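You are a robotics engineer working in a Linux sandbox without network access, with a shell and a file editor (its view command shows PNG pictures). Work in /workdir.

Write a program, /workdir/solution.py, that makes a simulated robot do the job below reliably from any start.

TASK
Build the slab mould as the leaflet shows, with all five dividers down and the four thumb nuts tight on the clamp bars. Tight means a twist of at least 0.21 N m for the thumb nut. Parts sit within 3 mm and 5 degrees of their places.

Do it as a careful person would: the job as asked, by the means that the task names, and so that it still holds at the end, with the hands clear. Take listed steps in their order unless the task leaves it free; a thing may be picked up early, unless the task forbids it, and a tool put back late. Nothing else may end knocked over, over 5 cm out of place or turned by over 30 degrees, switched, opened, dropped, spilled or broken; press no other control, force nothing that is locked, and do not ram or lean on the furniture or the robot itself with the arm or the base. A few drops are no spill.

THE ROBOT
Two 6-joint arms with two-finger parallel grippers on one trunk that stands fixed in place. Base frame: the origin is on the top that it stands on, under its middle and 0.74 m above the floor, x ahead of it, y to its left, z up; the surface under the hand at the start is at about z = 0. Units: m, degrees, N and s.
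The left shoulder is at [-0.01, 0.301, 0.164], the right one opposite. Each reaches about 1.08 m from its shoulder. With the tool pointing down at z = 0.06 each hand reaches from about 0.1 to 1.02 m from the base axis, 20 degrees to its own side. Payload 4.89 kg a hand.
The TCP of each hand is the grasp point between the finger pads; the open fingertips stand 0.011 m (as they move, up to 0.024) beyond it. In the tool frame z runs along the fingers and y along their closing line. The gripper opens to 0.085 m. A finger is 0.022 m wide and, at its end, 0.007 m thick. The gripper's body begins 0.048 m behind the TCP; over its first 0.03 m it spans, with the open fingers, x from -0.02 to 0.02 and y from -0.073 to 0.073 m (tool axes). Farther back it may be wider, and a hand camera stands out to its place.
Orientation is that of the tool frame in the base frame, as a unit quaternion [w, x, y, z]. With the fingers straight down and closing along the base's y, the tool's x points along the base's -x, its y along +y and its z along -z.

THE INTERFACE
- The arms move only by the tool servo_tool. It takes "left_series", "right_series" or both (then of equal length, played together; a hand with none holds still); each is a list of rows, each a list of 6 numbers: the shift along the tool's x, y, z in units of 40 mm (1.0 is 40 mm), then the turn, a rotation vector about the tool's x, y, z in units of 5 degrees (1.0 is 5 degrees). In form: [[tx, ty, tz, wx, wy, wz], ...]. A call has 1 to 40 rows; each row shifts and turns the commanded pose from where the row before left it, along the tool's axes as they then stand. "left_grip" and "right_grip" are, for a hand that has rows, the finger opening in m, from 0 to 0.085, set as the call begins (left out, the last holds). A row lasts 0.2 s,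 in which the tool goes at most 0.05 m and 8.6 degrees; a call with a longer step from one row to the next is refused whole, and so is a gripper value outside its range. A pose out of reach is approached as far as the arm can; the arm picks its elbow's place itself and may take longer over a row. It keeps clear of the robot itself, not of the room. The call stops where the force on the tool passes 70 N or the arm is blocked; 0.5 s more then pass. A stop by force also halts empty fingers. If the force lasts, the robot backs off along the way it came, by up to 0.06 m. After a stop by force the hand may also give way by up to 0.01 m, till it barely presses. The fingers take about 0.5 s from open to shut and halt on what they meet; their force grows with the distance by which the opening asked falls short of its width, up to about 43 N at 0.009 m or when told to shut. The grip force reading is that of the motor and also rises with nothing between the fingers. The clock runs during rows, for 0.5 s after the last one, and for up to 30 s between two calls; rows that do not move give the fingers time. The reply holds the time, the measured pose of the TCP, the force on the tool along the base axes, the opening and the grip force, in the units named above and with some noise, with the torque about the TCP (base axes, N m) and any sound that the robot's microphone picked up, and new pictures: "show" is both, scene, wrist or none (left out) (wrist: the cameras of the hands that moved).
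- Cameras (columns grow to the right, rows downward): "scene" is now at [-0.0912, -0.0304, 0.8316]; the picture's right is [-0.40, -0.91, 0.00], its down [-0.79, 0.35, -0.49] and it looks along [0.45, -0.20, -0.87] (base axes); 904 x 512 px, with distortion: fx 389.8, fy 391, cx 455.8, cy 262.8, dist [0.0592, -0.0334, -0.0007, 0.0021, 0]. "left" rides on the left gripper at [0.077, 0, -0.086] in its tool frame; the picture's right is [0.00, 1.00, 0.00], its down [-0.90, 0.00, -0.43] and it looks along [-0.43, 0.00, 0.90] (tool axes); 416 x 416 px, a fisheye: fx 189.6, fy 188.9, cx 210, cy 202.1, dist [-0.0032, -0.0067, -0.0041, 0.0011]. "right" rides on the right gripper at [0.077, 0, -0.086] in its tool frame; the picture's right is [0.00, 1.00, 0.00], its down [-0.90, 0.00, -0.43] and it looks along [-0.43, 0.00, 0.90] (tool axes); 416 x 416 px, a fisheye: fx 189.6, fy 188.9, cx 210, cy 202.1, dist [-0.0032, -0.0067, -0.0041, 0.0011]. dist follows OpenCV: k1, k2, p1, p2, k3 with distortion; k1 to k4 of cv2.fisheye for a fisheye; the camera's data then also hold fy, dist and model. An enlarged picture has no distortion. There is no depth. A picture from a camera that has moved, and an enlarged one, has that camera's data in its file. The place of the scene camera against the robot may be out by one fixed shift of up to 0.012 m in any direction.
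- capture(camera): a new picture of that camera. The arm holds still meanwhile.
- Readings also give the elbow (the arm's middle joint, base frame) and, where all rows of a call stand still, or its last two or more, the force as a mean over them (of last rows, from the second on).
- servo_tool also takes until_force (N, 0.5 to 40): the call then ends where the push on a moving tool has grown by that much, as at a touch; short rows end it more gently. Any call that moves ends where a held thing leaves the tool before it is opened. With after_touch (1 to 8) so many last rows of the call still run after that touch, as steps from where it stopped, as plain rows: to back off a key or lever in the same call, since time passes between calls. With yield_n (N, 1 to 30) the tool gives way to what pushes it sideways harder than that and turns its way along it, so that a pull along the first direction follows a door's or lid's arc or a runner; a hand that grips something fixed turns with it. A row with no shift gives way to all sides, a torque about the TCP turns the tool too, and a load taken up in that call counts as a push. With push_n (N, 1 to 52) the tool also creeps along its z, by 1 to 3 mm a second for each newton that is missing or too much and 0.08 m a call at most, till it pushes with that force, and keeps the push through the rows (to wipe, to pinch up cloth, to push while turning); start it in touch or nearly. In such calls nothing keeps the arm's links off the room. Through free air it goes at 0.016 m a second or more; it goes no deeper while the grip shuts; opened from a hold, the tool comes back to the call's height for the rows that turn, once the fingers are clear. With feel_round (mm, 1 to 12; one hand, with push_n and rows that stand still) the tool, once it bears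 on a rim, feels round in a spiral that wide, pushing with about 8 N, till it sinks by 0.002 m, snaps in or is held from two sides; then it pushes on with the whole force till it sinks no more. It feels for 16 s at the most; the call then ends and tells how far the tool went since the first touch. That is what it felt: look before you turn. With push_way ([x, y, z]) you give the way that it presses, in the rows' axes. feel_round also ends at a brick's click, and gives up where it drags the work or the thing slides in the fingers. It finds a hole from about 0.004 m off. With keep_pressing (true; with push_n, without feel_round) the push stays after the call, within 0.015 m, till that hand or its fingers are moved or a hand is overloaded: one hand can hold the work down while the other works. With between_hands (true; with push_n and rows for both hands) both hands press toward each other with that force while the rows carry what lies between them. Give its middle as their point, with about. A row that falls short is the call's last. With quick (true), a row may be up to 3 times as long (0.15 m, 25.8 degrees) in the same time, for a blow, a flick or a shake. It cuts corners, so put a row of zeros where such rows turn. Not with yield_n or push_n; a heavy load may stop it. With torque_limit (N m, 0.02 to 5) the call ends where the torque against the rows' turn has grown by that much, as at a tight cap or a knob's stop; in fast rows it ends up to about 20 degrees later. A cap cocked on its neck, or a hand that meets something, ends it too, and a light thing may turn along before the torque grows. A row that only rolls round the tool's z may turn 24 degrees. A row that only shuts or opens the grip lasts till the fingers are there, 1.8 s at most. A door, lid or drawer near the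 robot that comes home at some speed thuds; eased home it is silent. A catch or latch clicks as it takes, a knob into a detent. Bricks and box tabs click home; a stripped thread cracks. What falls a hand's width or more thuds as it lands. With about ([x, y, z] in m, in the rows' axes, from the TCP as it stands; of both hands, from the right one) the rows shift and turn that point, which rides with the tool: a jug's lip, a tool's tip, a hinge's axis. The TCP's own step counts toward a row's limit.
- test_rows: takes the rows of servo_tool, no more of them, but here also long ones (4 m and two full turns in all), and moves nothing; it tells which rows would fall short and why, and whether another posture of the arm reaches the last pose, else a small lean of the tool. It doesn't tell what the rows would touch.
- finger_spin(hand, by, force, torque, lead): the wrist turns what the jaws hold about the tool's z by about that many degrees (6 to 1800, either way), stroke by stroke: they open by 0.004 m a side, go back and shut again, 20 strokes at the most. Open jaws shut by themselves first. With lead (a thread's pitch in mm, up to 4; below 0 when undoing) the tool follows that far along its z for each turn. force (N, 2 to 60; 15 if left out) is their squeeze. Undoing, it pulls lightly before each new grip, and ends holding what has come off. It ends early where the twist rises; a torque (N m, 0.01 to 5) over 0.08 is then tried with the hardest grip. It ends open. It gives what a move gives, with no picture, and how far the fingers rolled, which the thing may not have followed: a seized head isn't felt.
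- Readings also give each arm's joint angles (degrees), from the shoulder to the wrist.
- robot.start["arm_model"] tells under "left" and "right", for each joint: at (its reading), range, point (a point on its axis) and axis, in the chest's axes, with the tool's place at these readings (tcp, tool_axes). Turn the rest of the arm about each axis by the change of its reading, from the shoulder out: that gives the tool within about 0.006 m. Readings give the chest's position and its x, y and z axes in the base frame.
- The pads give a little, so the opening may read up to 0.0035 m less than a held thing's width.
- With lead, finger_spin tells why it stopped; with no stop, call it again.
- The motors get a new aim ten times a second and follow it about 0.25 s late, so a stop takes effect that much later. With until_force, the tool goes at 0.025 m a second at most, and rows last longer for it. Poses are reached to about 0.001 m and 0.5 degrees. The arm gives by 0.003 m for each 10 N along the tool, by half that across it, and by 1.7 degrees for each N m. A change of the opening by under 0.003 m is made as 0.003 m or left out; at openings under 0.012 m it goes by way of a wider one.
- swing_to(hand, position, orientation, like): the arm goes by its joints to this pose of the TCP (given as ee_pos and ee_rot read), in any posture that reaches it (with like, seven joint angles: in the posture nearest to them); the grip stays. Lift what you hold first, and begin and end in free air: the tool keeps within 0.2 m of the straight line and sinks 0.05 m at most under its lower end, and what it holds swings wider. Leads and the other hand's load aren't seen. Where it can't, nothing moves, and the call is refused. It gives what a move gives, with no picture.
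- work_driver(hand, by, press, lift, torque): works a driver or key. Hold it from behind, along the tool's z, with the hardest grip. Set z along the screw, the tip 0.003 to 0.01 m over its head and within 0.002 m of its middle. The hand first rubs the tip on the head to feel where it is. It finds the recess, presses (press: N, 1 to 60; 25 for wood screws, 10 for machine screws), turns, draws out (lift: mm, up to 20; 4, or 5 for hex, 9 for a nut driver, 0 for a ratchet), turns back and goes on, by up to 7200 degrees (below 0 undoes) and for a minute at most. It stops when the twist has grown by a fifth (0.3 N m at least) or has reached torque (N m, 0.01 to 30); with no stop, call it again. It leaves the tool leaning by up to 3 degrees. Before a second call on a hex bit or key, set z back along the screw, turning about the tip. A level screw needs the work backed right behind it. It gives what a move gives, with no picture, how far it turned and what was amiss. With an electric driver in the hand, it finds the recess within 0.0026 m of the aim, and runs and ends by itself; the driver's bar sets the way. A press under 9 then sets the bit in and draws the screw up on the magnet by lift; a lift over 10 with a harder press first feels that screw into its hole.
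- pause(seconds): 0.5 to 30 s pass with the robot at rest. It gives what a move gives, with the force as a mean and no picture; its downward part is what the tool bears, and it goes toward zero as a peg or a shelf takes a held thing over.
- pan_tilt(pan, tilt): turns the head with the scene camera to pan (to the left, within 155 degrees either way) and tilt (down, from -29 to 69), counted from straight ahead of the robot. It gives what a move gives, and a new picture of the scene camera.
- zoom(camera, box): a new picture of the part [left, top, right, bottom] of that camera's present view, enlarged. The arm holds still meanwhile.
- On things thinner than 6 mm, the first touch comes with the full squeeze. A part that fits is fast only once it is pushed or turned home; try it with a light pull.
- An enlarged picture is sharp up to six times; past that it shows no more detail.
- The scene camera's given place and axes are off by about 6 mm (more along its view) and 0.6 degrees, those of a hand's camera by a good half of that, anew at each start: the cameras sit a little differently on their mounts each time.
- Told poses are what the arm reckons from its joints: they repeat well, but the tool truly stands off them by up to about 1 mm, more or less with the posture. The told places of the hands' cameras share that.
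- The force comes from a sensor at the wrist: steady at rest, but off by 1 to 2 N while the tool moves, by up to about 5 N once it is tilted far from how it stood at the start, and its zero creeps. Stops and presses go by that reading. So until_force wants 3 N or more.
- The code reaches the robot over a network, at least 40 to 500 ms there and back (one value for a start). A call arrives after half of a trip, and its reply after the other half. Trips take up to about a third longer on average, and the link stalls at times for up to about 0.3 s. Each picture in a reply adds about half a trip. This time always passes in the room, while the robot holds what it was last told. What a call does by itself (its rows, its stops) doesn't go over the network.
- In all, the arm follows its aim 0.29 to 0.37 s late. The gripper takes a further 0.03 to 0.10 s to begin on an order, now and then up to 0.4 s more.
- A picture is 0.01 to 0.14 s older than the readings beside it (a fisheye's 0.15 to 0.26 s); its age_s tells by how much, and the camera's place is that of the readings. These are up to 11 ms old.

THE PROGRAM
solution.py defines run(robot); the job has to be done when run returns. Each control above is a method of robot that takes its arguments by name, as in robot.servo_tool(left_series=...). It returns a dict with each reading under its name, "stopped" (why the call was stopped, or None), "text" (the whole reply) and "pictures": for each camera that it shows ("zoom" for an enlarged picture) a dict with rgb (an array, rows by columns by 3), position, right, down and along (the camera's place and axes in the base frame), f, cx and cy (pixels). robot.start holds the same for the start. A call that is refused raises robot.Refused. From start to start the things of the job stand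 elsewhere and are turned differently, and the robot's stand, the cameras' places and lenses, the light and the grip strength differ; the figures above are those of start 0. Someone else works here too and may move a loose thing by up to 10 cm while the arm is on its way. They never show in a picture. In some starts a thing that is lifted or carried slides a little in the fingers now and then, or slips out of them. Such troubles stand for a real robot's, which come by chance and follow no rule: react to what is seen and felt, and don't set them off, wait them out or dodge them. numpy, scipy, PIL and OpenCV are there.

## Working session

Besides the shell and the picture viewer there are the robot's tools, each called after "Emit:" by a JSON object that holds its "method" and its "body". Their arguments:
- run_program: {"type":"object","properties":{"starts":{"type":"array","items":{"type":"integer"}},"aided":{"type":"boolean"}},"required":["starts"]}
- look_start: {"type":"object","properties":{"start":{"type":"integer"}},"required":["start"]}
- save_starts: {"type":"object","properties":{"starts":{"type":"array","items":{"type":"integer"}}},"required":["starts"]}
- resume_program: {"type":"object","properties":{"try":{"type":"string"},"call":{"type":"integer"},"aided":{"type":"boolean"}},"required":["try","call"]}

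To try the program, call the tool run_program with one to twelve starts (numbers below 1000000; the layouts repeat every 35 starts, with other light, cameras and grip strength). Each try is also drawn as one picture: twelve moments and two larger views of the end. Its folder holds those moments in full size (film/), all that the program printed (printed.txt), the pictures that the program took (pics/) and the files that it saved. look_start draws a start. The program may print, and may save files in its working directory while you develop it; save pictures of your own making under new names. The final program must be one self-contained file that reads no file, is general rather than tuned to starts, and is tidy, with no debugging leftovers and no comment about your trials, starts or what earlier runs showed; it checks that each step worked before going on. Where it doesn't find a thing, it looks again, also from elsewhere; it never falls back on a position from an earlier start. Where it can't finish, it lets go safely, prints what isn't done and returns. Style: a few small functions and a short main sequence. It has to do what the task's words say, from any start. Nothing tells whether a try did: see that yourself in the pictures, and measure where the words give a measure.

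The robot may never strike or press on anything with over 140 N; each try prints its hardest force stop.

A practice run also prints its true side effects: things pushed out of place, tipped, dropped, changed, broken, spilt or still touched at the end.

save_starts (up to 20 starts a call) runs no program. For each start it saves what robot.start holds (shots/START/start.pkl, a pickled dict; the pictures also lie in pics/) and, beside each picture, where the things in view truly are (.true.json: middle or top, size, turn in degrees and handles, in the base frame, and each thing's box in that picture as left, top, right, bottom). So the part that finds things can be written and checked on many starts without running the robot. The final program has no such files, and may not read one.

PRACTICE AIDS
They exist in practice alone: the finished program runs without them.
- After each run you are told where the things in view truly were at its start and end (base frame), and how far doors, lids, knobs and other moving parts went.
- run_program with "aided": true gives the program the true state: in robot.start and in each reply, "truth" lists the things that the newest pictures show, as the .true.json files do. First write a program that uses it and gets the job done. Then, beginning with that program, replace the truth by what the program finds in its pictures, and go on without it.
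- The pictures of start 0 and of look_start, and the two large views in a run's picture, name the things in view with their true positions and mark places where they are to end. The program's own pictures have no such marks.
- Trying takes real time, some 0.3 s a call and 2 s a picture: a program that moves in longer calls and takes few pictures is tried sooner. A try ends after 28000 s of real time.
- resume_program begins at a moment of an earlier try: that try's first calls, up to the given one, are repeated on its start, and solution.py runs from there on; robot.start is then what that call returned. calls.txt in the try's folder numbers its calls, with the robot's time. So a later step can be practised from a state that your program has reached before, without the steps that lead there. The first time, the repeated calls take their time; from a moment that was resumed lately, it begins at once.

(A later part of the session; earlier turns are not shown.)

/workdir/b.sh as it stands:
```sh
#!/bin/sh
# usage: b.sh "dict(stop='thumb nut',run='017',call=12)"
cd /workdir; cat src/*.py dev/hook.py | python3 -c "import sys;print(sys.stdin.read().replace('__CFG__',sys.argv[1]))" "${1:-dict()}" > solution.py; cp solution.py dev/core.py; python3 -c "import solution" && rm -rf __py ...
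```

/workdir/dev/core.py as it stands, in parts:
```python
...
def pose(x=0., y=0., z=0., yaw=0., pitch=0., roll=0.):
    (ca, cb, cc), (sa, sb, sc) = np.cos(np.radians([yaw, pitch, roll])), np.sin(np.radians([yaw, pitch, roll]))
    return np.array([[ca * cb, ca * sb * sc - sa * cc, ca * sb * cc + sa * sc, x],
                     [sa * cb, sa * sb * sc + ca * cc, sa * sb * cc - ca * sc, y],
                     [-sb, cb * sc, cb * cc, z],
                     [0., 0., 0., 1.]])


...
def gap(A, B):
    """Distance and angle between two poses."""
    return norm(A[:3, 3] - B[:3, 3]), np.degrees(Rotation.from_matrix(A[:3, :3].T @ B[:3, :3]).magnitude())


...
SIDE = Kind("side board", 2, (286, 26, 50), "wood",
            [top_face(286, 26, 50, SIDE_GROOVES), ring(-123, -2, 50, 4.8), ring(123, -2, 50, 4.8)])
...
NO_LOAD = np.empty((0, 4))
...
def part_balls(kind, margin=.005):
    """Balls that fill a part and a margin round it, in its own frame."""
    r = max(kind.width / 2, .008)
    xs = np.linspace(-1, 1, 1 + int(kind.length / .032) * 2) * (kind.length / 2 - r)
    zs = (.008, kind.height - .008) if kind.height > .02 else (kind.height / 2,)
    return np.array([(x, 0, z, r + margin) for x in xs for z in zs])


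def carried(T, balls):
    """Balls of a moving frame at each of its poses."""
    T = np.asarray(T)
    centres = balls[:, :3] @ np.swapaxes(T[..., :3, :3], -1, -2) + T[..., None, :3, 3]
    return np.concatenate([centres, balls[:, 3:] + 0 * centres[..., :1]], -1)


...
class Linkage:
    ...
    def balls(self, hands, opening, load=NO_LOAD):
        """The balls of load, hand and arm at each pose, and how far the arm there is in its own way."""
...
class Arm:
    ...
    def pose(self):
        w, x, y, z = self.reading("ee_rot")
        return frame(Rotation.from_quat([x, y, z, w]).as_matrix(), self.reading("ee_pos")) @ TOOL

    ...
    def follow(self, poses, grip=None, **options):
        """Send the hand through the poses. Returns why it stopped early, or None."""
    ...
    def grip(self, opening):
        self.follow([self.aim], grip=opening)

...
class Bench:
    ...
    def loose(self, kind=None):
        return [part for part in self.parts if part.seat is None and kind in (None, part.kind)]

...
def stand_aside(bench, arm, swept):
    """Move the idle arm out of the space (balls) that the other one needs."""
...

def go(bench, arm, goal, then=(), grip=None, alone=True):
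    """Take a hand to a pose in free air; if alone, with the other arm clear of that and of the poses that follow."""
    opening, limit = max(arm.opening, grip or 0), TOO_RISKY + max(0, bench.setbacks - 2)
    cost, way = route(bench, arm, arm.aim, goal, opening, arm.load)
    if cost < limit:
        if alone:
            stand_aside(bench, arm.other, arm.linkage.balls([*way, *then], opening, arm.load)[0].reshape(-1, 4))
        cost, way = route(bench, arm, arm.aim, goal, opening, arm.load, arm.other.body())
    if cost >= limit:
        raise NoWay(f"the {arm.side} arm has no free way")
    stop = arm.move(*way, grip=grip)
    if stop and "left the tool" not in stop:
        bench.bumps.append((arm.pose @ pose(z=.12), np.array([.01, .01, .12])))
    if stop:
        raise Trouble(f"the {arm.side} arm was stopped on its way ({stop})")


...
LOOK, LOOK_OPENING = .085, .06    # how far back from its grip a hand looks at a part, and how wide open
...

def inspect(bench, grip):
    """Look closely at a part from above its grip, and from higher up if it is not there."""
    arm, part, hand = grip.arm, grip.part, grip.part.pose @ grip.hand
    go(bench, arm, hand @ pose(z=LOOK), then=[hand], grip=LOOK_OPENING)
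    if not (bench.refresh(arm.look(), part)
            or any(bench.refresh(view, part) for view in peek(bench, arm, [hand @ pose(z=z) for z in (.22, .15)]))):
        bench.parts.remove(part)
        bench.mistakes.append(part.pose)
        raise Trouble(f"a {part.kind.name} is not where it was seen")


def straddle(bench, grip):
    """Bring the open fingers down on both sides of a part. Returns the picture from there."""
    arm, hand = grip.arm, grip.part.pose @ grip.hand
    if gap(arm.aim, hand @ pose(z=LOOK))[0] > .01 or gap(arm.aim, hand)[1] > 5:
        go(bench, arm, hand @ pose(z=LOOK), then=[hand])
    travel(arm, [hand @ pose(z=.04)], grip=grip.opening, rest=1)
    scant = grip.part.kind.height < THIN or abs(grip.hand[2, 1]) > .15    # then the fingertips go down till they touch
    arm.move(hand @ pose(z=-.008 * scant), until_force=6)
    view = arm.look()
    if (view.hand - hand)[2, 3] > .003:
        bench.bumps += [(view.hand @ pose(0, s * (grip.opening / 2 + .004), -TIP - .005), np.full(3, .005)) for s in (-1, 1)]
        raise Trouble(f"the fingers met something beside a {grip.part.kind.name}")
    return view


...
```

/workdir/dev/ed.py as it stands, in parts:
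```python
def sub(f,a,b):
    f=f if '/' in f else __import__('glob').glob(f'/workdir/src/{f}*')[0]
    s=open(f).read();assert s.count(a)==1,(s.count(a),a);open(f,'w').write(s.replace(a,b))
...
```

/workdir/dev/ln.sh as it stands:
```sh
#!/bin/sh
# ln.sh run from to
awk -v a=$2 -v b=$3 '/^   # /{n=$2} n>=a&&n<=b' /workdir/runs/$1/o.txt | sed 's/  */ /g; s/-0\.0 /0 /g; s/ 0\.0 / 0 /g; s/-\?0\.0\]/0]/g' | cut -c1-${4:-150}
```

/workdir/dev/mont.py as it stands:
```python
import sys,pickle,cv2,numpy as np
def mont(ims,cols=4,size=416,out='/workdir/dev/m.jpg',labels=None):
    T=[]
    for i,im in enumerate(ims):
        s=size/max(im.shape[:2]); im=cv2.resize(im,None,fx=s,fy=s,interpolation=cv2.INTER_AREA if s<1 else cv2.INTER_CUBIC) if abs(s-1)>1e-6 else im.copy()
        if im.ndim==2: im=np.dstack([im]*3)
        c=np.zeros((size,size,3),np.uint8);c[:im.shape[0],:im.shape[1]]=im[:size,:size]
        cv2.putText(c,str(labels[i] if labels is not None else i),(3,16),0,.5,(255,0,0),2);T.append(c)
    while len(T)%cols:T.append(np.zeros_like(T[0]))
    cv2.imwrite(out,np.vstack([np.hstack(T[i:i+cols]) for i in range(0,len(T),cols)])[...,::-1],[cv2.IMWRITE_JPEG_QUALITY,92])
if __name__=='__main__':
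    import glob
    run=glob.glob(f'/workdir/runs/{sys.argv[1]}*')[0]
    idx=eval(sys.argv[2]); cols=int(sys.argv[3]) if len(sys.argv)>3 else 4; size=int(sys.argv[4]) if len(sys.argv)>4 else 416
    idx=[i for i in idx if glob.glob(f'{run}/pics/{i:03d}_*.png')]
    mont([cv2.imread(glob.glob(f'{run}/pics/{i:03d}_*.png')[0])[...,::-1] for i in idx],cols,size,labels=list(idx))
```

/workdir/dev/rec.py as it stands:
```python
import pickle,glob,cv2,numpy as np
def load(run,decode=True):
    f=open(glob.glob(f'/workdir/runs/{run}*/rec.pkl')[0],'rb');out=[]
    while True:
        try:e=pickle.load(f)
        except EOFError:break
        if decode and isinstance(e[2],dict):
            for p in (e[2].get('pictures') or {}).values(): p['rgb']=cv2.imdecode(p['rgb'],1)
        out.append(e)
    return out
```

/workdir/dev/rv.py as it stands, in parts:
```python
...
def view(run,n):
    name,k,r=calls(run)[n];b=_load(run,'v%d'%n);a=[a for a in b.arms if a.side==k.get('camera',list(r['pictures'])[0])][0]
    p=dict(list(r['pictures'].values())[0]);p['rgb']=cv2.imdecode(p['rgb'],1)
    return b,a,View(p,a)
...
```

```bash
cd /workdir; cat dev/ed.py; cat dev/rv.py; cat dev/mall.sh; dev/ln.sh 037_start61 104 120
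```

```text
def sub(f,a,b):
    f=f if '/' in f else __import__('glob').glob(f'/workdir/src/{f}*')[0]
    s=open(f).read();assert s.count(a)==1,(s.count(a),a);open(f,'w').write(s.replace(a,b))
def cut(f,a,b,new):
    f=f if '/' in f else __import__('glob').glob(f'/workdir/src/{f}*')[0]
    s=open(f).read();assert s.count(a)==1,(s.count(a),a);i=s.index(a);j=s.index(b,i+1) if b else len(s);open(f,'w').write(s[:i]+new+s[j:])
from core import *
from core import _load,_e6 as e6;load_ck=_load
from rec import load
from mont import mont
np.set_printoptions(precision=3,suppress=True,linewidth=170)
_R={}
def calls(run):
    if run not in _R:
        R=load(run,False);n=R[0][1].get('call',0);_R[run]={n+i:e for i,e in enumerate(R)}
    return _R[run]
def view(run,n):
    name,k,r=calls(run)[n];b=_load(run,'v%d'%n);a=[a for a in b.arms if a.side==k.get('camera',list(r['pictures'])[0])][0]
    p=dict(list(r['pictures'].values())[0]);p['rgb']=cv2.imdecode(p['rgb'],1)
    return b,a,View(p,a)
def draw(v,items,s=2):
    im=cv2.resize(v.rgb,None,fx=s,fy=s,interpolation=cv2.INTER_CUBIC)
    for P,c in items:
        for u in v.project(P): cv2.circle(im,tuple(np.int32(np.clip((u+.5)*s-.5,-1e4,1e4)*8)),7,c,-1,cv2.LINE_AA,3)
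    return im
def overlay(b,v,s=2):
    I=[]
    for p in [b.base]+b.parts:
        P=apply(p.pose,p.kind.edges[:,2]);I.append((P[v.sees(P,b.boxes(p))],(255,0,0) if p.seat is not None or p is b.base else (0,255,0)))
    return draw(v,I,s)
#!/bin/sh
cd /workdir/dev; export OMP_NUM_THREADS=1 OPENBLAS_NUM_THREADS=1
echo ${@:-$(seq 0 34)} | tr ' ' '\n' | xargs -P2 -n1 timeout 250 python3 mock.py > m0.txt 2>&1; grep -v "^ " m0.txt | sort -n | python3 -c "
import sys,re
for l in sys.stdin: print(re.sub(r'(BACK\([^)]*\) ?)\1+',r'\1* ',l.rstrip())[:260])"
 # 104 t231 R 1 LOOK [350.1 -62.2 379.5 | 0.2 0.2 -0.2] F -0.08 -0.32 0.55 M 0.02 -0.05 0.01 w84.8 
 # 105 t233 R 5 grip=0.085 [470.3 -211.8 379.7 | 0.2 0.3 0.1] F 0.2 0.1 0.6 M -0.03 0.02 0 w84.8 
 # 106 t234 R 1 LOOK [470.2 -211.7 379.7 | 0.2 0.2 -0.1] F 0.11 0.24 0.52 M -0.02 0 0.01 w84.8 
!! TROUBLE the right arm has no free way
 room [541.0 -493.5 130.0 | 0 30.0 0] [636.0 -493.5 130.0 | 0 -8.7 0] [1192.0 0 0.0 | 0 0.0 0] [692.0 734.6 178.0 | 0 0.0 0] [0.0 -1465.4 0 | 0 0.0 0]
 base [316.2 -448.6 0 | 88.7 0 0] clutter 1476
 stock side board [114.2 -257.6 0 | -177.9 0 0]
 stock end board [147.9 -146.4 0 | -12.6 0 0] [377.4 -70.9 0 | -159.1 0 0]
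 stock long divider [315.9 388.7 6.0 | -90.2 0 0] [242.4 388.6 6.0 | 90.3 0 0]
 stock cross divider
 stock clamp bar
 stock thumb nut [175.1 -87.7 0 | 0 0.0 0] [300.7 -200.2 0 | 0 0.0 0] [606.1 606.5 0 | 0 0 0]
===== side board call 106 t 234.2 cpu 49
> inspect grip 1.0 left side board[114.2 -257.6 0 | -177.9 0 0] hand[-3.5 0 54.4 | 0 -12.0 0] o40
 # 107 t252 R 10 [162.5 -137.6 620.0 | 50.1 0 0.1] F 0.2 0 0.2 M 0 0.03 0 w84.8 
 # 108 t257 L 24 grip=0.06 [136.8 -257.6 137.9 | -177.8 -11.8 0.1] F 0.1 1.0 -0.7 M -0.14 0.03 0.05 w60.5 
 # 109 t258 L 1 LOOK [136.8 -257.5 137.9 | -177.8 -11.9 0.1] F -0.17 0.91 -0.55 M -0.13 0.02 0.03 w60.5 
 confirm end board[148.5 -145.2 0 | -13.0 0 0] 1.00
 confirm thumb nut[174.5 -87.6 0 | 0 0.0 0] 1.00
 confirm side board[114.0 -257.4 0 | -178.0 0 0] 1.00
> take grip 1.0 left side board[114.0 -257.4 0 | -178.0 0 0] hand[-3.5 0 54.4 | 0 -12.0 0] o40
 # 110 t260 L 2 grip=0.04 [126.0 -257.0 92.8 | -177.8 -11.9 -0.1] F 0.4 0 -0.3 M 0 0.06 0 w40.3 
 # 111 t263 L 1 until_force=6 [117.9 -257.1 54.6 | -177.8 -11.9 0] F -0.4 0.3 -0.6 M -0.04 -0.04 0.03 w40.3 
 # 112 t264 L 1 LOOK [117.9 -257.0 54.7 | -177.8 -11.9 0] F -0.57 0.34 -0.54 M -0.04 -0.06 0.03 w40.3 
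 confirm side board[114.1 -257.4 0 | -178.0 0 0] 1.00
 # 113 t266 L 1 grip=0.0 [118.0 -257.1 54.7 | -177.7 -11.9 -0.1] F -0.31 0.35 0.01 M -0.05 -0.04 0.04 w26.0 
 # 114 t267 L 1 LOOK [118.0 -257.1 54.7 | -177.7 -11.9 -0.1] F -0.1 0.18 0.15 M -0.03 0.01 0.04 w26.0 
 # 115 t271 L 2 until_force=12 [135.2 -256.7 137.2 | -178.1 -11.5 -0.2] F 0.6 1.6 -4.7 M 0.03 -0.13 -0.18 w26.0 
> build_in plan 2.3 slot1 turn0 grip 1.0 left side board[114.1 -257.4 0 | -178.0 0 0] hand[-3.5 0 54.4 | 0 -12.0 0] o40
 # 116 t273 R 3 [60.7 -119.7 619.5 | 70.0 0.1 0.1] F 0.6 -0.6 0.2 M 0.09 0.08 0.01 w84.8 
 # 117 t279 L 26 [220.1 -442.5 179.7 | -91.6 -11.9 0.1] F -0.1 0.2 -2.6 M -0.05 -0.02 0.01 w26.0 
 # 118 t280 L 1 [259.7 -443.0 163.0 | -91.2 -11.7 0.1] F 0 -0.4 -1.8 M 0.03 -0.02 0.02 w26.0 
 # 119 t281 L 1 LOOK [259.6 -443.0 162.7 | -91.2 -11.7 0.1] F -0.2 -0.22 -1.84 M 0.02 -0.06 0.02 w26.0 
!! TROUBLE the side board is not in the fingers as it was
> back_off
 # 120 t283 L 1 until_force=15 [259.9 -443.3 180.0 | -91.2 -11.7 0.1] F 0.1 -0.3 -3.3 M 0.01 -0.01 -0.02 w26.0 
===== side board call 120 t 283.0 cpu 51
> put_aside grip 1.0 left side board[114.1 -257.4 0 | -178.0 0 0] hand[-3.5 0 54.4 | 0 -12.0 0] o40
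> set_down grip 1.0 left side board[258.8 -464.6 42.1 | -91.3 0 0] hand[-3.5 0 54.4 | 0 -12.0 0] o40 [500.0 -150.0 0 | 30.0 0 0]
```

```bash
cd /workdir/dev; cat > t1.py <<'E'
from rv import *
b,a,v=view('037_start61',114)
p=min(b.loose(SIDE),key=lambda p:gap(p.pose,a.pose)[0])
hold=inv(a.pose)@p.pose
load=carried(hold,part_balls(SIDE,0))
body=a.other.body()
for z in (0,.02,.04,.06,.085):
    B=carried(a.pose@pose(z=z),load)
    d=B[:,None,3]+body[None,:,3]-norm(B[:,None,:3]-body[None,:,:3],axis=2)
    i,j=np.unravel_index(d.argmax(),d.shape)
    print(z,d.max(),B[i],j-len(body),body[j])
E
python3 t1.py
```

```text
0 -0.033969267898419905 [-0.016 -0.262  0.042  0.013] -12 [-0.036 -0.323  0.164  0.091]
0.02 -0.017828417149130887 [-0.012 -0.262  0.062  0.013] -12 [-0.036 -0.323  0.164  0.091]
0.04 -0.0029991007705174183 [-0.008 -0.262  0.081  0.013] -12 [-0.036 -0.323  0.164  0.091]
0.06 0.009896589294882421 [-0.003 -0.262  0.101  0.013] -12 [-0.036 -0.323  0.164  0.091]
0.085 0.02191006558577413 [ 0.002 -0.261  0.125  0.013] -12 [-0.036 -0.323  0.164  0.091]
```

```bash
cd /workdir; rm -rf src_bak4; cp -r src src_bak4; cd dev; cat > e1.py <<'E'
from ed import *
sub('40','''def go(bench, arm, goal, then=(), grip=None, alone=True):
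    """Take a hand to a pose in free air; if alone, with the other arm clear of that and of the poses that follow."""
''','''def go(bench, arm, goal, then=(), grip=None, alone=True, load=NO_LOAD):
    """Take a hand to a pose in free air; if alone, with the other arm clear of that, of the poses that follow and
    of a load that is to be taken up there."""
''')
sub('40','''            stand_aside(bench, arm.other, arm.linkage.balls([*way, *then], opening, arm.load)[0].reshape(-1, 4))
''','''            legs = (way, opening, arm.load), ([goal, *then], opening, np.r_[arm.load, load])
            stand_aside(bench, arm.other, np.concatenate([arm.linkage.balls(*leg)[0].reshape(-1, 4) for leg in legs]))
''')
sub('50','''def inspect(bench, grip):
''','''def approach(bench, grip, opening=None):
    hand = grip.part.pose @ grip.hand
    go(bench, grip.arm, hand @ pose(z=LOOK), [hand], opening, load=carried(grip.hold, part_balls(grip.part.kind)))


def inspect(bench, grip):
''')
sub('50','''    go(bench, arm, hand @ pose(z=LOOK), then=[hand], grip=LOOK_OPENING)
    if not (bench.refresh''','''    approach(bench, grip, LOOK_OPENING)
    if not (bench.refresh''')
sub('50','''        go(bench, arm, hand @ pose(z=LOOK), then=[hand])
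''','''        approach(bench, grip)
''')
E
python3 e1.py; cd ..; ./b.sh; time dev/mall.sh
```

```text
0 OK  cpu61 rows769 SLIDEl0.2 [0, 0] 15
1 OK  cpu55 rows849 SLIDEr0.2 [0, 60] -30 SETr0.9 nut
2 OK  cpu6 rows789
3 OK  cpu11 rows889 TOUCHr1 TOUCHr1 SETr5.2 bar
4 OK  cpu114 rows934 SLIDEr0.1 [60, 0] 15 eL1.8 SETr0.1 nut SLIDEr0.1 [-45, 180] -45 SETr0.6 nut nR1.6
5 OK  cpu32 rows925 SETr0.1 nut SLIDEl0.2 [60, 0] 0 SLIDEl0.2 [0, 120] 0 SETr0.8 nut nR2.6
6 OK  cpu27 rows915 SLIDEl0.2 [30, 20] 15 SETr0.6 nut SETl0.8 nut
7 OK  cpu13 rows869 SLIDEl0.8 [15, 0] 0 SETr1.9 bar SETr0.8 nut
8 OK  cpu11 rows851 SETr0.1 nut SLIDEr0.3 [45, 0] 0 sL1.6
9 OK  cpu11 rows895 SLIDEl0.3 [-15, 100] 30 SETr3.6 bar
10 OK  cpu9 rows897 sL2.3 SLIDEr0.3 [15, 40] 0 SLIDEr0.9 [0, 260] 0
11 OK  cpu7 rows801 bR2.0
12 OK  cpu10 rows938 SETl0.1 nut SLIDEr0.2 [30, 0] 0 SETr2.3 bar TOUCHr0
13 OK  cpu7 rows802 bR1.8
14 OK  cpu28 rows816 SLIDEr0.2 [15, 20] -15 SETr1.8 bar
15 OK  cpu16 rows946 SLIDEr0.2 [45, 20] 0 SETr1.7 bar
16 OK  cpu38 rows859 SLIDEr0.1 [0, 160] 0
17 OK  cpu20 rows854 bR1.9 SETr0.8 nut
18 OK  cpu7 rows787 SLIDEr0.3 [30, 0] 0 bR1.7
19 OK  cpu21 rows805 SETr0.6 nut
20 OK  cpu26 rows1076 SLIDEl0.2 [0, 20] 15 SETr0.2 board SLIDEr0.6 [-30, 100] 30 sL2.5 SLIDEl0.2 [0, 80] 15 lR1.9 bR1.7 SETr3.4 bar
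21 OK  cpu30 rows799 TOUCHr2 TOUCHr3 SLIDEl0.2 [15, 20] 0 SETr0.9 nut
22 OK  cpu55 rows792 bR2.8 SETr0.7 nut
23 OK  cpu15 rows874 SLIDEl0.2 [30, 60] 0 SETr5.0 bar
24 OK  cpu15 rows843
25 OK  cpu8 rows810 SETr2.0 bar
26 OK  cpu52 rows1091 SETr0.4 nut SLIDEl1.0 [75, 20] 0 sL1.7 SETr0.1 nut SLIDEr0.3 [0, 280] 0 bR1.7
27 OK  cpu24 rows862 SLIDEr0.3 [-15, -20] 15 SETr1.8 bar
28 OK  cpu22 rows786 SETr1.7 bar
29 OK  cpu13 rows861 bR2.4 SETr0.6 nut
30 OK  cpu13 rows921 SLIDEr0.2 [15, -20] 0 bR2.6
31 OK  cpu40 rows800 SLIDEr0.2 [15, 40] -30 SETr0.6 nut
32 OK  cpu71 rows963 SLIDEl0.3 [45, 40] 0 eL1.8 SLIDEr0.1 [0, 220] -15 SETr0.6 nut
33 OK  cpu9 rows878 bR1.6 SETr1.9 bar SETr0.7 nut
34 OK  cpu94 rows1093 SLIDEr0.2 [-30, 40] -30 sL2.0 SLIDEl0.2 [15, 40] 0 lR1.9 nR2.0 SETr0.1 nut
real	9m7.504s
user	16m27.965s
sys	0m21.799s
```

```bash
cd /workdir; ./b.sh "dict(most=1400)"; df -h /workdir | tail -1; du -sh runs
```

```text
/dev/vda        252G  8.1G   74G  10% /
6.2G	runs
```

Emit:
{"method": "run_program", "body": {"starts": [17,18,19,24,60,28,29,30,31,33,96,91]}}

```text
start 17: the program ran to its end; ended at 1574 s after 519 calls; force stops 0; side effects: none; picture: runs/041_start17/film.png
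truly, at the start (base frame, m): slab mould base middle [0.312, -0.042, 0.046], turned -83.0 degrees; side board middle [0.355, 0.15, 0.025], turned 0.0 degrees; end board middle [0.173, 0.231, 0.025], turned 22.0 degrees; clamp bar middle [0.473, -0.45, 0.006], turned 180.0 degrees; side board middle [0.426, 0.204, 0.025], turned -175.0 degrees; end board middle [0.266, 0.329, 0.025], turned 179.0 degrees; clamp bar middle [0.381, -0.518, 0.006], turned 165.0 degrees; long divider middle [0.252, -0.248, 0.028], turned 7.0 degrees; long divider middle [0.256, -0.281, 0.028], turned 7.0 degrees; cross divider middle [0.26, -0.314, 0.028], turned 7.0 degrees; cross divider middle [0.264, -0.347, 0.028], turned 7.0 degrees; cross divider middle [0.268, -0.38, 0.028], turned 7.0 degrees; thumb nut middle [0.486, 0.085, 0.009], turned 154.0 degrees; thumb nut middle [0.612, 0.252, 0.009], turned -147.0 degrees; thumb nut middle [0.633, -0.304, 0.009], turned -145.0 degrees; thumb nut middle [0.474, -0.4, 0.009], turned -27.0 degrees
truly, at the end (base frame, m): slab mould base middle [0.307, -0.044, 0.046], turned -83.0 degrees; side board middle [0.21, -0.057, 0.041], turned -83.0 degrees; end board middle [0.321, -0.166, 0.041], turned 7.0 degrees; clamp bar middle [0.291, 0.077, 0.072], turned -173.0 degrees; side board middle [0.403, -0.033, 0.041], turned 97.0 degrees; end board middle [0.291, 0.077, 0.041], turned -173.0 degrees; clamp bar middle [0.321, -0.167, 0.072], turned -173.0 degrees; long divider middle [0.335, -0.042, 0.038], turned -83.0 degrees; long divider middle [0.278, -0.049, 0.038], turned -83.0 degrees; cross divider middle [0.299, 0.013, 0.038], turned 7.0 degrees; cross divider middle [0.307, -0.045, 0.038], turned 7.0 degrees; cross divider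 middle [0.314, -0.103, 0.038], turned 7.0 degrees; thumb nut middle [0.42, -0.154, 0.086], turned 120.0 degrees; thumb nut middle [0.39, 0.09, 0.086], turned 158.0 degrees; thumb nut middle [0.193, 0.066, 0.086], turned -170.0 degrees; thumb nut middle [0.224, -0.178, 0.086], turned -93.0 degrees

start 18: the program ran to its end; ended at 1607 s after 500 calls; force stops 0; side effects: none; picture: runs/041_start18/film.png
truly, at the start (base frame, m): slab mould base middle [0.339, -0.459, 0.046], turned -87.0 degrees; side board middle [0.357, -0.252, 0.025], turned -7.0 degrees; end board middle [0.334, -0.136, 0.025], turned -4.0 degrees; clamp bar middle [0.312, -0.849, 0.006], turned -5.0 degrees; side board middle [0.355, -0.188, 0.025], turned -180.0 degrees; end board middle [0.377, -0.061, 0.025], turned -177.0 degrees; clamp bar middle [0.396, -0.918, 0.006], turned -7.0 degrees; long divider middle [0.345, -0.651, 0.028], turned 4.0 degrees; long divider middle [0.347, -0.684, 0.028], turned 4.0 degrees; cross divider middle [0.349, -0.717, 0.028], turned 4.0 degrees; cross divider middle [0.351, -0.75, 0.028], turned 4.0 degrees; cross divider middle [0.353, -0.783, 0.028], turned 4.0 degrees; thumb nut middle [0.576, -0.033, 0.009], turned 61.0 degrees; thumb nut middle [0.619, -0.204, 0.009], turned 138.0 degrees; thumb nut middle [0.507, -0.728, 0.009], turned 36.0 degrees; thumb nut middle [0.508, -0.803, 0.009], turned 116.0 degrees
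truly, at the end (base frame, m): slab mould base middle [0.364, -0.457, 0.046], turned -87.0 degrees; side board middle [0.266, -0.462, 0.041], turned -87.0 degrees; end board middle [0.368, -0.581, 0.041], turned 2.0 degrees; clamp bar middle [0.357, -0.333, 0.072], turned 3.0 degrees; side board middle [0.462, -0.453, 0.041], turned 93.0 degrees; end board middle [0.359, -0.335, 0.041], turned -178.0 degrees; clamp bar middle [0.369, -0.581, 0.072], turned 3.0 degrees; long divider middle [0.336, -0.459, 0.038], turned -88.0 degrees; long divider middle [0.393, -0.457, 0.038], turned -88.0 degrees; cross divider middle [0.363, -0.399, 0.038], turned 2.0 degrees; cross divider middle [0.364, -0.458, 0.038], turned 3.0 degrees; cross divider middle [0.367, -0.517, 0.038], turned 3.0 degrees; thumb nut middle [0.259, -0.339, 0.086], turned 16.0 degrees; thumb nut middle [0.457, -0.329, 0.086], turned 85.0 degrees; thumb nut middle [0.468, -0.575, 0.086], turned 70.0 degrees; thumb nut middle [0.271, -0.584, 0.086], turned 85.0 degrees

start 19: the program ran to its end; ended at 1687 s after 595 calls; force stops 0; side effects: none; picture: runs/041_start19/film.png
truly, at the start (base frame, m): slab mould base middle [0.329, -0.06, 0.046], turned -91.0 degrees; side board middle [0.308, 0.154, 0.025], turned 3.0 degrees; end board middle [0.321, 0.284, 0.025], turned -4.0 degrees; clamp bar middle [0.314, -0.456, 0.006], turned 0.0 degrees; side board middle [0.376, 0.224, 0.025], turned 180.0 degrees; end board middle [0.3, 0.32, 0.025], turned -180.0 degrees; clamp bar middle [0.326, -0.523, 0.006], turned 6.0 degrees; long divider middle [0.314, -0.255, 0.028], turned 1.0 degrees; long divider middle [0.315, -0.288, 0.028], turned 1.0 degrees; cross divider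 middle [0.315, -0.321, 0.028], turned 1.0 degrees; cross divider middle [0.315, -0.354, 0.028], turned 1.0 degrees; cross divider middle [0.316, -0.387, 0.028], turned 1.0 degrees; thumb nut middle [0.213, 0.364, 0.009], turned 157.0 degrees; thumb nut middle [0.519, 0.293, 0.009], turned 13.0 degrees; thumb nut middle [0.607, -0.459, 0.009], turned 40.0 degrees; thumb nut middle [0.592, -0.359, 0.009], turned 178.0 degrees
truly, at the end (base frame, m): slab mould base middle [0.323, -0.06, 0.046], turned -92.0 degrees; side board middle [0.226, -0.057, 0.041], turned -92.0 degrees; end board middle [0.319, -0.183, 0.041], turned -1.0 degrees; clamp bar middle [0.326, 0.063, 0.072], turned -1.0 degrees; side board middle [0.421, -0.062, 0.041], turned 88.0 degrees; end board middle [0.327, 0.063, 0.041], turned 178.0 degrees; clamp bar middle [0.32, -0.184, 0.072], turned -2.0 degrees; long divider middle [0.351, -0.06, 0.038], turned 88.0 degrees; long divider middle [0.294, -0.059, 0.038], turned 88.0 degrees; cross divider middle [0.324, 0.0, 0.038], turned -1.0 degrees; cross divider middle [0.322, -0.06, 0.038], turned -1.0 degrees; cross divider middle [0.321, -0.118, 0.038], turned -1.0 degrees; thumb nut middle [0.228, 0.066, 0.086], turned 152.0 degrees; thumb nut middle [0.426, 0.06, 0.086], turned -25.0 degrees; thumb nut middle [0.221, -0.18, 0.086], turned -49.0 degrees; thumb nut middle [0.419, -0.186, 0.086], turned 119.0 degrees

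start 24: the program ran to its end; ended at 1690 s after 538 calls; force stops 0; side effects: none; picture: runs/041_start24/film.png
truly, at the start (base frame, m): slab mould base middle [0.265, -0.128, 0.046], turned -14.0 degrees; side board middle [0.342, 0.063, 0.025], turned -2.0 degrees; end board middle [0.369, 0.18, 0.025], turned -4.0 degrees; clamp bar middle [0.334, -0.554, 0.006], turned -2.0 degrees; side board middle [0.369, 0.127, 0.025], turned -178.0 degrees; end board middle [0.363, 0.257, 0.025], turned 171.0 degrees; clamp bar middle [0.19, -0.626, 0.006], turned -168.0 degrees; long divider middle [0.341, -0.352, 0.028], turned -21.0 degrees; long divider middle [0.329, -0.383, 0.028], turned -21.0 degrees; cross divider middle [0.318, -0.414, 0.028], turned -21.0 degrees; cross divider middle [0.306, -0.445, 0.028], turned -21.0 degrees; cross divider middle [0.294, -0.476, 0.028], turned -21.0 degrees; thumb nut middle [0.62, 0.158, 0.009], turned 23.0 degrees; thumb nut middle [0.582, 0.248, 0.009], turned -118.0 degrees; thumb nut middle [0.493, -0.479, 0.009], turned 122.0 degrees; thumb nut middle [0.576, -0.475, 0.009], turned -177.0 degrees
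truly, at the end (base frame, m): slab mould base middle [0.262, -0.129, 0.046], turned -15.0 degrees; side board middle [0.239, -0.222, 0.041], turned -15.0 degrees; end board middle [0.144, -0.097, 0.041], turned -105.0 degrees; clamp bar middle [0.381, -0.16, 0.072], turned 75.0 degrees; side board middle [0.288, -0.035, 0.041], turned 166.0 degrees; end board middle [0.382, -0.16, 0.041], turned 75.0 degrees; clamp bar middle [0.145, -0.097, 0.072], turned -105.0 degrees; long divider middle [0.257, -0.156, 0.038], turned -15.0 degrees; long divider middle [0.271, -0.101, 0.038], turned -15.0 degrees; cross divider middle [0.32, -0.143, 0.038], turned 75.0 degrees; cross divider middle [0.264, -0.129, 0.038], turned 75.0 degrees; cross divider middle [0.207, -0.113, 0.038], turned 75.0 degrees; thumb nut middle [0.118, -0.193, 0.086], turned -59.0 degrees; thumb nut middle [0.169, -0.002, 0.086], turned -121.0 degrees; thumb nut middle [0.356, -0.256, 0.086], turned 157.0 degrees; thumb nut middle [0.407, -0.064, 0.086], turned -144.0 degrees

start 60: the program ran to its end; ended at 1458 s after 492 calls; force stops 0; side effects: none; picture: runs/041_start60/film.png
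truly, at the start (base frame, m): slab mould base middle [0.289, -0.064, 0.046], turned -92.0 degrees; side board middle [0.285, 0.141, 0.025], turned -5.0 degrees; end board middle [0.29, 0.27, 0.025], turned 1.0 degrees; clamp bar middle [0.267, -0.438, 0.006], turned 0.0 degrees; side board middle [0.374, 0.217, 0.025], turned 4.0 degrees; end board middle [0.26, 0.346, 0.025], turned 177.0 degrees; clamp bar middle [0.286, -0.524, 0.006], turned -5.0 degrees; long divider middle [0.335, -0.251, 0.028], turned 0.0 degrees; long divider middle [0.335, -0.284, 0.028], turned 0.0 degrees; cross divider middle [0.335, -0.317, 0.028], turned 0.0 degrees; cross divider middle [0.335, -0.35, 0.028], turned 0.0 degrees; cross divider middle [0.335, -0.383, 0.028], turned 0.0 degrees; thumb nut middle [0.581, 0.373, 0.009], turned 19.0 degrees; thumb nut middle [0.463, 0.043, 0.009], turned 78.0 degrees; thumb nut middle [0.637, -0.37, 0.009], turned -164.0 degrees; thumb nut middle [0.525, -0.368, 0.009], turned -113.0 degrees
truly, at the end (base frame, m): slab mould base middle [0.284, -0.064, 0.046], turned -92.0 degrees; side board middle [0.187, -0.062, 0.041], turned -92.0 degrees; end board middle [0.29, 0.059, 0.041], turned 178.0 degrees; clamp bar middle [0.288, 0.059, 0.072], turned -2.0 degrees; side board middle [0.382, -0.067, 0.041], turned 88.0 degrees; end board middle [0.28, -0.187, 0.041], turned -2.0 degrees; clamp bar middle [0.28, -0.188, 0.072], turned -2.0 degrees; long divider middle [0.313, -0.065, 0.038], turned 88.0 degrees; long divider middle [0.256, -0.064, 0.038], turned 88.0 degrees; cross divider middle [0.287, -0.005, 0.038], turned -2.0 degrees; cross divider middle [0.284, -0.064, 0.038], turned -2.0 degrees; cross divider middle [0.281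, -0.123, 0.038], turned -2.0 degrees; thumb nut middle [0.181, -0.184, 0.086], turned -81.0 degrees; thumb nut middle [0.388, 0.055, 0.086], turned 64.0 degrees; thumb nut middle [0.19, 0.062, 0.086], turned -110.0 degrees; thumb nut middle [0.379, -0.191, 0.086], turned -104.0 degrees

start 28: the program ran to its end; ended at 1535 s after 492 calls; force stops 0; side effects: none; picture: runs/041_start28/film.png
truly, at the start (base frame, m): slab mould base middle [0.248, -0.056, 0.046], turned 179.0 degrees; side board middle [0.25, 0.139, 0.025], turned -7.0 degrees; end board middle [0.362, 0.281, 0.025], turned 3.0 degrees; clamp bar middle [0.27, -0.438, 0.006], turned -4.0 degrees; side board middle [0.418, 0.224, 0.025], turned 178.0 degrees; end board middle [0.32, 0.315, 0.025], turned 179.0 degrees; clamp bar middle [0.352, -0.543, 0.006], turned -6.0 degrees; long divider middle [0.259, -0.239, 0.028], turned -6.0 degrees; long divider middle [0.255, -0.271, 0.028], turned -6.0 degrees; cross divider middle [0.252, -0.304, 0.028], turned -6.0 degrees; cross divider middle [0.248, -0.337, 0.028], turned -6.0 degrees; cross divider middle [0.245, -0.37, 0.028], turned -6.0 degrees; thumb nut middle [0.547, 0.293, 0.009], turned -110.0 degrees; thumb nut middle [0.16, 0.242, 0.009], turned -21.0 degrees; thumb nut middle [0.496, -0.343, 0.009], turned 119.0 degrees; thumb nut middle [0.411, -0.332, 0.009], turned -29.0 degrees
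truly, at the end (base frame, m): slab mould base middle [0.243, -0.061, 0.046], turned 179.0 degrees; side board middle [0.241, -0.159, 0.041], turned -1.0 degrees; end board middle [0.12, -0.06, 0.041], turned -91.0 degrees; clamp bar middle [0.12, -0.061, 0.072], turned 89.0 degrees; side board middle [0.243, 0.036, 0.041], turned 179.0 degrees; end board middle [0.365, -0.063, 0.041], turned 89.0 degrees; clamp bar middle [0.365, -0.063, 0.072], turned 90.0 degrees; long divider middle [0.242, -0.09, 0.038], turned 0.0 degrees; long divider middle [0.242, -0.033, 0.038], turned 0.0 degrees; cross divider middle [0.242, -0.061, 0.038], turned -91.0 degrees; cross divider middle [0.301, -0.062, 0.038], turned -91.0 degrees; cross divider middle [0.183, -0.061, 0.038], turned 89.0 degrees; thumb nut middle [0.119, -0.159, 0.086], turned 160.0 degrees; thumb nut middle [0.121, 0.039, 0.086], turned -48.0 degrees; thumb nut middle [0.365, -0.162, 0.086], turned 118.0 degrees; thumb nut middle [0.367, 0.036, 0.086], turned 6.0 degrees

start 29: the program ran to its end; ended at 1616 s after 530 calls; force stops 0; side effects: none; picture: runs/041_start29/film.png
truly, at the start (base frame, m): slab mould base middle [0.293, -0.024, 0.046], turned 1.0 degrees; side board middle [0.32, 0.132, 0.025], turned 2.0 degrees; end board middle [0.329, 0.259, 0.025], turned 2.0 degrees; clamp bar middle [0.392, -0.46, 0.006], turned 8.0 degrees; side board middle [0.311, 0.202, 0.025], turned 172.0 degrees; end board middle [0.217, 0.317, 0.025], turned -173.0 degrees; clamp bar middle [0.425, -0.531, 0.006], turned -177.0 degrees; long divider middle [0.385, -0.241, 0.028], turned -21.0 degrees; long divider middle [0.373, -0.272, 0.028], turned -21.0 degrees; cross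 divider middle [0.361, -0.303, 0.028], turned -21.0 degrees; cross divider middle [0.35, -0.334, 0.028], turned -21.0 degrees; cross divider middle [0.338, -0.365, 0.028], turned -21.0 degrees; thumb nut middle [0.353, 0.34, 0.009], turned -48.0 degrees; thumb nut middle [0.481, 0.286, 0.009], turned -88.0 degrees; thumb nut middle [0.548, -0.269, 0.009], turned 178.0 degrees; thumb nut middle [0.18, -0.194, 0.009], turned 141.0 degrees
truly, at the end (base frame, m): slab mould base middle [0.291, -0.022, 0.046], turned 1.0 degrees; side board middle [0.294, -0.12, 0.041], turned 1.0 degrees; end board middle [0.168, -0.026, 0.041], turned -89.0 degrees; clamp bar middle [0.169, -0.024, 0.072], turned 91.0 degrees; side board middle [0.289, 0.076, 0.041], turned -178.0 degrees; end board middle [0.414, -0.02, 0.041], turned 91.0 degrees; clamp bar middle [0.414, -0.019, 0.072], turned -89.0 degrees; long divider middle [0.291, 0.006, 0.038], turned 2.0 degrees; long divider middle [0.293, -0.051, 0.038], turned 2.0 degrees; cross divider middle [0.35, -0.021, 0.038], turned 91.0 degrees; cross divider middle [0.291, -0.023, 0.038], turned 91.0 degrees; cross divider middle [0.233, -0.025, 0.038], turned 91.0 degrees; thumb nut middle [0.165, 0.074, 0.086], turned -131.0 degrees; thumb nut middle [0.411, 0.08, 0.086], turned -136.0 degrees; thumb nut middle [0.416, -0.118, 0.086], turned -153.0 degrees; thumb nut middle [0.17, -0.124, 0.086], turned 116.0 degrees

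start 30: the program ran to its end; ended at 1878 s after 735 calls; force stops 0; side effects: none; picture: runs/041_start30/film.png
truly, at the start (base frame, m): slab mould base middle [0.256, -0.048, 0.046], turned 25.0 degrees; side board middle [0.188, 0.181, 0.025], turned -167.0 degrees; end board middle [0.299, 0.284, 0.025], turned -5.0 degrees; clamp bar middle [0.349, -0.455, 0.006], turned 0.0 degrees; side board middle [0.529, 0.218, 0.025], turned -173.0 degrees; end board middle [0.249, 0.357, 0.025], turned -172.0 degrees; clamp bar middle [0.4, -0.529, 0.006], turned -14.0 degrees; long divider middle [0.302, -0.253, 0.028], turned 0.0 degrees; long divider middle [0.302, -0.286, 0.028], turned 0.0 degrees; cross divider middle [0.302, -0.319, 0.028], turned 0.0 degrees; cross divider middle [0.302, -0.352, 0.028], turned 0.0 degrees; cross divider middle [0.302, -0.385, 0.028], turned 0.0 degrees; thumb nut middle [0.479, -0.037, 0.009], turned 49.0 degrees; thumb nut middle [0.524, 0.389, 0.009], turned 68.0 degrees; thumb nut middle [0.484, -0.197, 0.009], turned -48.0 degrees; thumb nut middle [0.509, -0.407, 0.009], turned 93.0 degrees
truly, at the end (base frame, m): slab mould base middle [0.267, -0.066, 0.046], turned 23.0 degrees; side board middle [0.23, 0.024, 0.041], turned -157.0 degrees; end board middle [0.155, -0.115, 0.041], turned -68.0 degrees; clamp bar middle [0.381, -0.018, 0.072], turned 113.0 degrees; side board middle [0.305, -0.156, 0.041], turned 23.0 degrees; end board middle [0.381, -0.018, 0.041], turned 113.0 degrees; clamp bar middle [0.154, -0.114, 0.072], turned -67.0 degrees; long divider middle [0.278, -0.092, 0.038], turned 23.0 degrees; long divider middle [0.256, -0.04, 0.038], turned 23.0 degrees; cross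 divider middle [0.322, -0.043, 0.038], turned 113.0 degrees; cross divider middle [0.267, -0.065, 0.038], turned -67.0 degrees; cross divider middle [0.213, -0.09, 0.038], turned -67.0 degrees; thumb nut middle [0.341, 0.073, 0.086], turned 58.0 degrees; thumb nut middle [0.115, -0.023, 0.086], turned -164.0 degrees; thumb nut middle [0.192, -0.205, 0.086], turned -81.0 degrees; thumb nut middle [0.419, -0.109, 0.086], turned 127.0 degrees

start 31: the program ran to its end; ended at 1577 s after 519 calls; force stops 0; side effects: none; picture: runs/041_start31/film.png
truly, at the start (base frame, m): slab mould base middle [0.28, -0.243, 0.046], turned 176.0 degrees; side board middle [0.254, -0.045, 0.025], turned -2.0 degrees; end board middle [0.25, 0.085, 0.025], turned -2.0 degrees; clamp bar middle [0.378, -0.603, 0.006], turned 6.0 degrees; side board middle [0.336, 0.018, 0.025], turned -179.0 degrees; end board middle [0.302, 0.152, 0.025], turned 156.0 degrees; clamp bar middle [0.222, -0.682, 0.006], turned 4.0 degrees; long divider middle [0.301, -0.41, 0.028], turned 3.0 degrees; long divider middle [0.303, -0.443, 0.028], turned 3.0 degrees; cross divider middle [0.304, -0.476, 0.028], turned 3.0 degrees; cross divider middle [0.306, -0.509, 0.028], turned 3.0 degrees; cross divider middle [0.307, -0.542, 0.028], turned 3.0 degrees; thumb nut middle [0.473, 0.246, 0.009], turned 63.0 degrees; thumb nut middle [0.446, 0.127, 0.009], turned 61.0 degrees; thumb nut middle [0.66, -0.536, 0.009], turned -131.0 degrees; thumb nut middle [0.472, -0.384, 0.009], turned 170.0 degrees
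truly, at the end (base frame, m): slab mould base middle [0.314, -0.195, 0.046], turned 153.0 degrees; side board middle [0.271, -0.282, 0.041], turned -27.0 degrees; end board middle [0.204, -0.141, 0.041], turned -117.0 degrees; clamp bar middle [0.425, -0.25, 0.072], turned 63.0 degrees; side board middle [0.359, -0.108, 0.041], turned 153.0 degrees; end board middle [0.424, -0.25, 0.041], turned 63.0 degrees; clamp bar middle [0.205, -0.139, 0.072], turned 63.0 degrees; long divider middle [0.328, -0.17, 0.038], turned -27.0 degrees; long divider middle [0.302, -0.22, 0.038], turned -27.0 degrees; cross divider middle [0.316, -0.195, 0.038], turned 63.0 degrees; cross divider middle [0.262, -0.169, 0.038], turned 63.0 degrees; cross divider middle [0.368, -0.221, 0.038], turned 63.0 degrees; thumb nut middle [0.249, -0.051, 0.086], turned 49.0 degrees; thumb nut middle [0.469, -0.162, 0.086], turned 30.0 degrees; thumb nut middle [0.16, -0.227, 0.086], turned -164.0 degrees; thumb nut middle [0.379, -0.339, 0.086], turned 173.0 degrees

start 33: the program ran to its end; ended at 1557 s after 512 calls; force stops 0; side effects: none; picture: runs/041_start33/film.png
truly, at the start (base frame, m): slab mould base middle [0.306, -0.049, 0.046], turned -96.0 degrees; side board middle [0.355, 0.15, 0.025], turned 0.0 degrees; end board middle [0.312, 0.285, 0.025], turned -4.0 degrees; clamp bar middle [0.303, -0.448, 0.006], turned -5.0 degrees; side board middle [0.433, 0.213, 0.025], turned -175.0 degrees; end board middle [0.278, 0.333, 0.025], turned 179.0 degrees; clamp bar middle [0.32, -0.532, 0.006], turned 7.0 degrees; long divider middle [0.33, -0.251, 0.028], turned -8.0 degrees; long divider middle [0.326, -0.283, 0.028], turned -8.0 degrees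; cross divider middle [0.321, -0.316, 0.028], turned -8.0 degrees; cross divider middle [0.317, -0.349, 0.028], turned -8.0 degrees; cross divider middle [0.312, -0.381, 0.028], turned -8.0 degrees; thumb nut middle [0.588, 0.338, 0.009], turned -64.0 degrees; thumb nut middle [0.195, 0.205, 0.009], turned -6.0 degrees; thumb nut middle [0.642, -0.307, 0.009], turned -173.0 degrees; thumb nut middle [0.588, -0.323, 0.009], turned -120.0 degrees
truly, at the end (base frame, m): slab mould base middle [0.3, -0.049, 0.046], turned -96.0 degrees; side board middle [0.203, -0.041, 0.041], turned -96.0 degrees; clamp bar middle [0.312, 0.072, 0.072], turned -6.0 degrees; side board middle [0.397, -0.06, 0.041], turned 84.0 degrees; end board middle [0.312, 0.072, 0.041], turned 174.0 degrees; clamp bar middle [0.287, -0.173, 0.072], turned -6.0 degrees; long divider middle [0.328, -0.053, 0.038], turned 85.0 degrees; long divider middle [0.271, -0.047, 0.038], turned 85.0 degrees; cross divider middle [0.305, 0.008, 0.038], turned -6.0 degrees; cross divider middle [0.299, -0.05, 0.038], turned -6.0 degrees; cross divider middle [0.294, -0.109, 0.038], turned -6.0 degrees; thumb nut middle [0.411, 0.063, 0.086], turned -109.0 degrees; thumb nut middle [0.214, 0.083, 0.086], turned -29.0 degrees; thumb nut middle [0.189, -0.162, 0.086], turned 125.0 degrees; thumb nut middle [0.386, -0.182, 0.086], turned -159.0 degrees; divider holder middle [0.321, -0.316, 0.012], turned -98.0 degrees

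start 96: the program ran to its end; ended at 2048 s after 619 calls; force stops 0; side effects: none; picture: runs/041_start96/film.png
truly, at the start (base frame, m): slab mould base middle [0.259, -0.466, 0.046], turned -92.0 degrees; side board middle [0.115, -0.257, 0.025], turned -178.0 degrees; end board middle [0.15, -0.145, 0.025], turned -13.0 degrees; clamp bar middle [0.276, -0.858, 0.006], turned -6.0 degrees; side board middle [0.396, -0.182, 0.025], turned -174.0 degrees; end board middle [0.379, -0.069, 0.025], turned -159.0 degrees; clamp bar middle [0.297, -0.927, 0.006], turned -7.0 degrees; long divider middle [0.29, -0.659, 0.028], turned 0.0 degrees; long divider middle [0.29, -0.692, 0.028], turned 0.0 degrees; cross divider middle [0.29, -0.725, 0.028], turned 0.0 degrees; cross divider middle [0.29, -0.758, 0.028], turned 0.0 degrees; cross divider middle [0.289, -0.791, 0.028], turned 0.0 degrees; thumb nut middle [0.176, -0.088, 0.009], turned 94.0 degrees; thumb nut middle [0.303, -0.275, 0.009], turned 65.0 degrees; thumb nut middle [0.585, -0.806, 0.009], turned 78.0 degrees; thumb nut middle [0.448, -0.823, 0.009], turned 119.0 degrees
truly, at the end (base frame, m): slab mould base middle [0.279, -0.228, 0.046], turned -49.0 degrees; side board middle [0.205, -0.292, 0.041], turned -49.0 degrees; end board middle [0.358, -0.322, 0.041], turned 41.0 degrees; clamp bar middle [0.199, -0.135, 0.072], turned 41.0 degrees; side board middle [0.354, -0.165, 0.041], turned 131.0 degrees; end board middle [0.198, -0.136, 0.041], turned -139.0 degrees; clamp bar middle [0.359, -0.319, 0.072], turned 41.0 degrees; long divider middle [0.257, -0.248, 0.038], turned 131.0 degrees; long divider middle [0.301, -0.211, 0.038], turned -49.0 degrees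; cross divider middle [0.317, -0.275, 0.038], turned 41.0 degrees; cross divider middle [0.279, -0.229, 0.038], turned 41.0 degrees; cross divider middle [0.24, -0.185, 0.038], turned 41.0 degrees; thumb nut middle [0.124, -0.199, 0.086], turned 116.0 degrees; thumb nut middle [0.274, -0.07, 0.086], turned 9.0 degrees; thumb nut middle [0.434, -0.256, 0.086], turned 101.0 degrees; thumb nut middle [0.284, -0.385, 0.086], turned 164.0 degrees

start 91: the program ran to its end; ended at 1670 s after 510 calls; force stops 0; side effects: none; picture: runs/041_start91/film.png
truly, at the start (base frame, m): slab mould base middle [0.283, -0.174, 0.046], turned -11.0 degrees; side board middle [0.288, 0.033, 0.025], turned -10.0 degrees; end board middle [0.4, 0.19, 0.025], turned -1.0 degrees; clamp bar middle [0.553, -0.537, 0.006], turned 150.0 degrees; side board middle [0.335, 0.125, 0.025], turned 179.0 degrees; end board middle [0.301, 0.258, 0.025], turned -173.0 degrees; clamp bar middle [0.239, -0.576, 0.006], turned 2.0 degrees; long divider middle [0.326, -0.388, 0.028], turned 2.0 degrees; long divider middle [0.327, -0.421, 0.028], turned 2.0 degrees; cross divider middle [0.328, -0.454, 0.028], turned 2.0 degrees; cross divider middle [0.33, -0.487, 0.028], turned 2.0 degrees; cross divider middle [0.331, -0.52, 0.028], turned 2.0 degrees; thumb nut middle [0.504, 0.265, 0.009], turned -80.0 degrees; thumb nut middle [0.532, 0.117, 0.009], turned -89.0 degrees; thumb nut middle [0.604, -0.404, 0.009], turned 98.0 degrees; thumb nut middle [0.488, -0.414, 0.009], turned 149.0 degrees
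truly, at the end (base frame, m): slab mould base middle [0.296, -0.156, 0.046], turned -10.0 degrees; side board middle [0.279, -0.252, 0.041], turned -10.0 degrees; end board middle [0.176, -0.135, 0.041], turned -100.0 degrees; clamp bar middle [0.418, -0.178, 0.072], turned -100.0 degrees; side board middle [0.314, -0.06, 0.041], turned 170.0 degrees; end board middle [0.417, -0.179, 0.041], turned 79.0 degrees; clamp bar middle [0.176, -0.134, 0.072], turned 80.0 degrees; long divider middle [0.302, -0.128, 0.038], turned -10.0 degrees; long divider middle [0.292, -0.184, 0.038], turned -10.0 degrees; cross divider middle [0.355, -0.166, 0.038], turned 79.0 degrees; cross divider middle [0.297, -0.156, 0.038], turned 80.0 degrees; cross divider middle [0.239, -0.147, 0.038], turned 80.0 degrees; thumb nut middle [0.193, -0.037, 0.086], turned -155.0 degrees; thumb nut middle [0.435, -0.081, 0.086], turned -124.0 degrees; thumb nut middle [0.157, -0.231, 0.086], turned -81.0 degrees; thumb nut middle [0.399, -0.276, 0.086], turned 140.0 degrees
```

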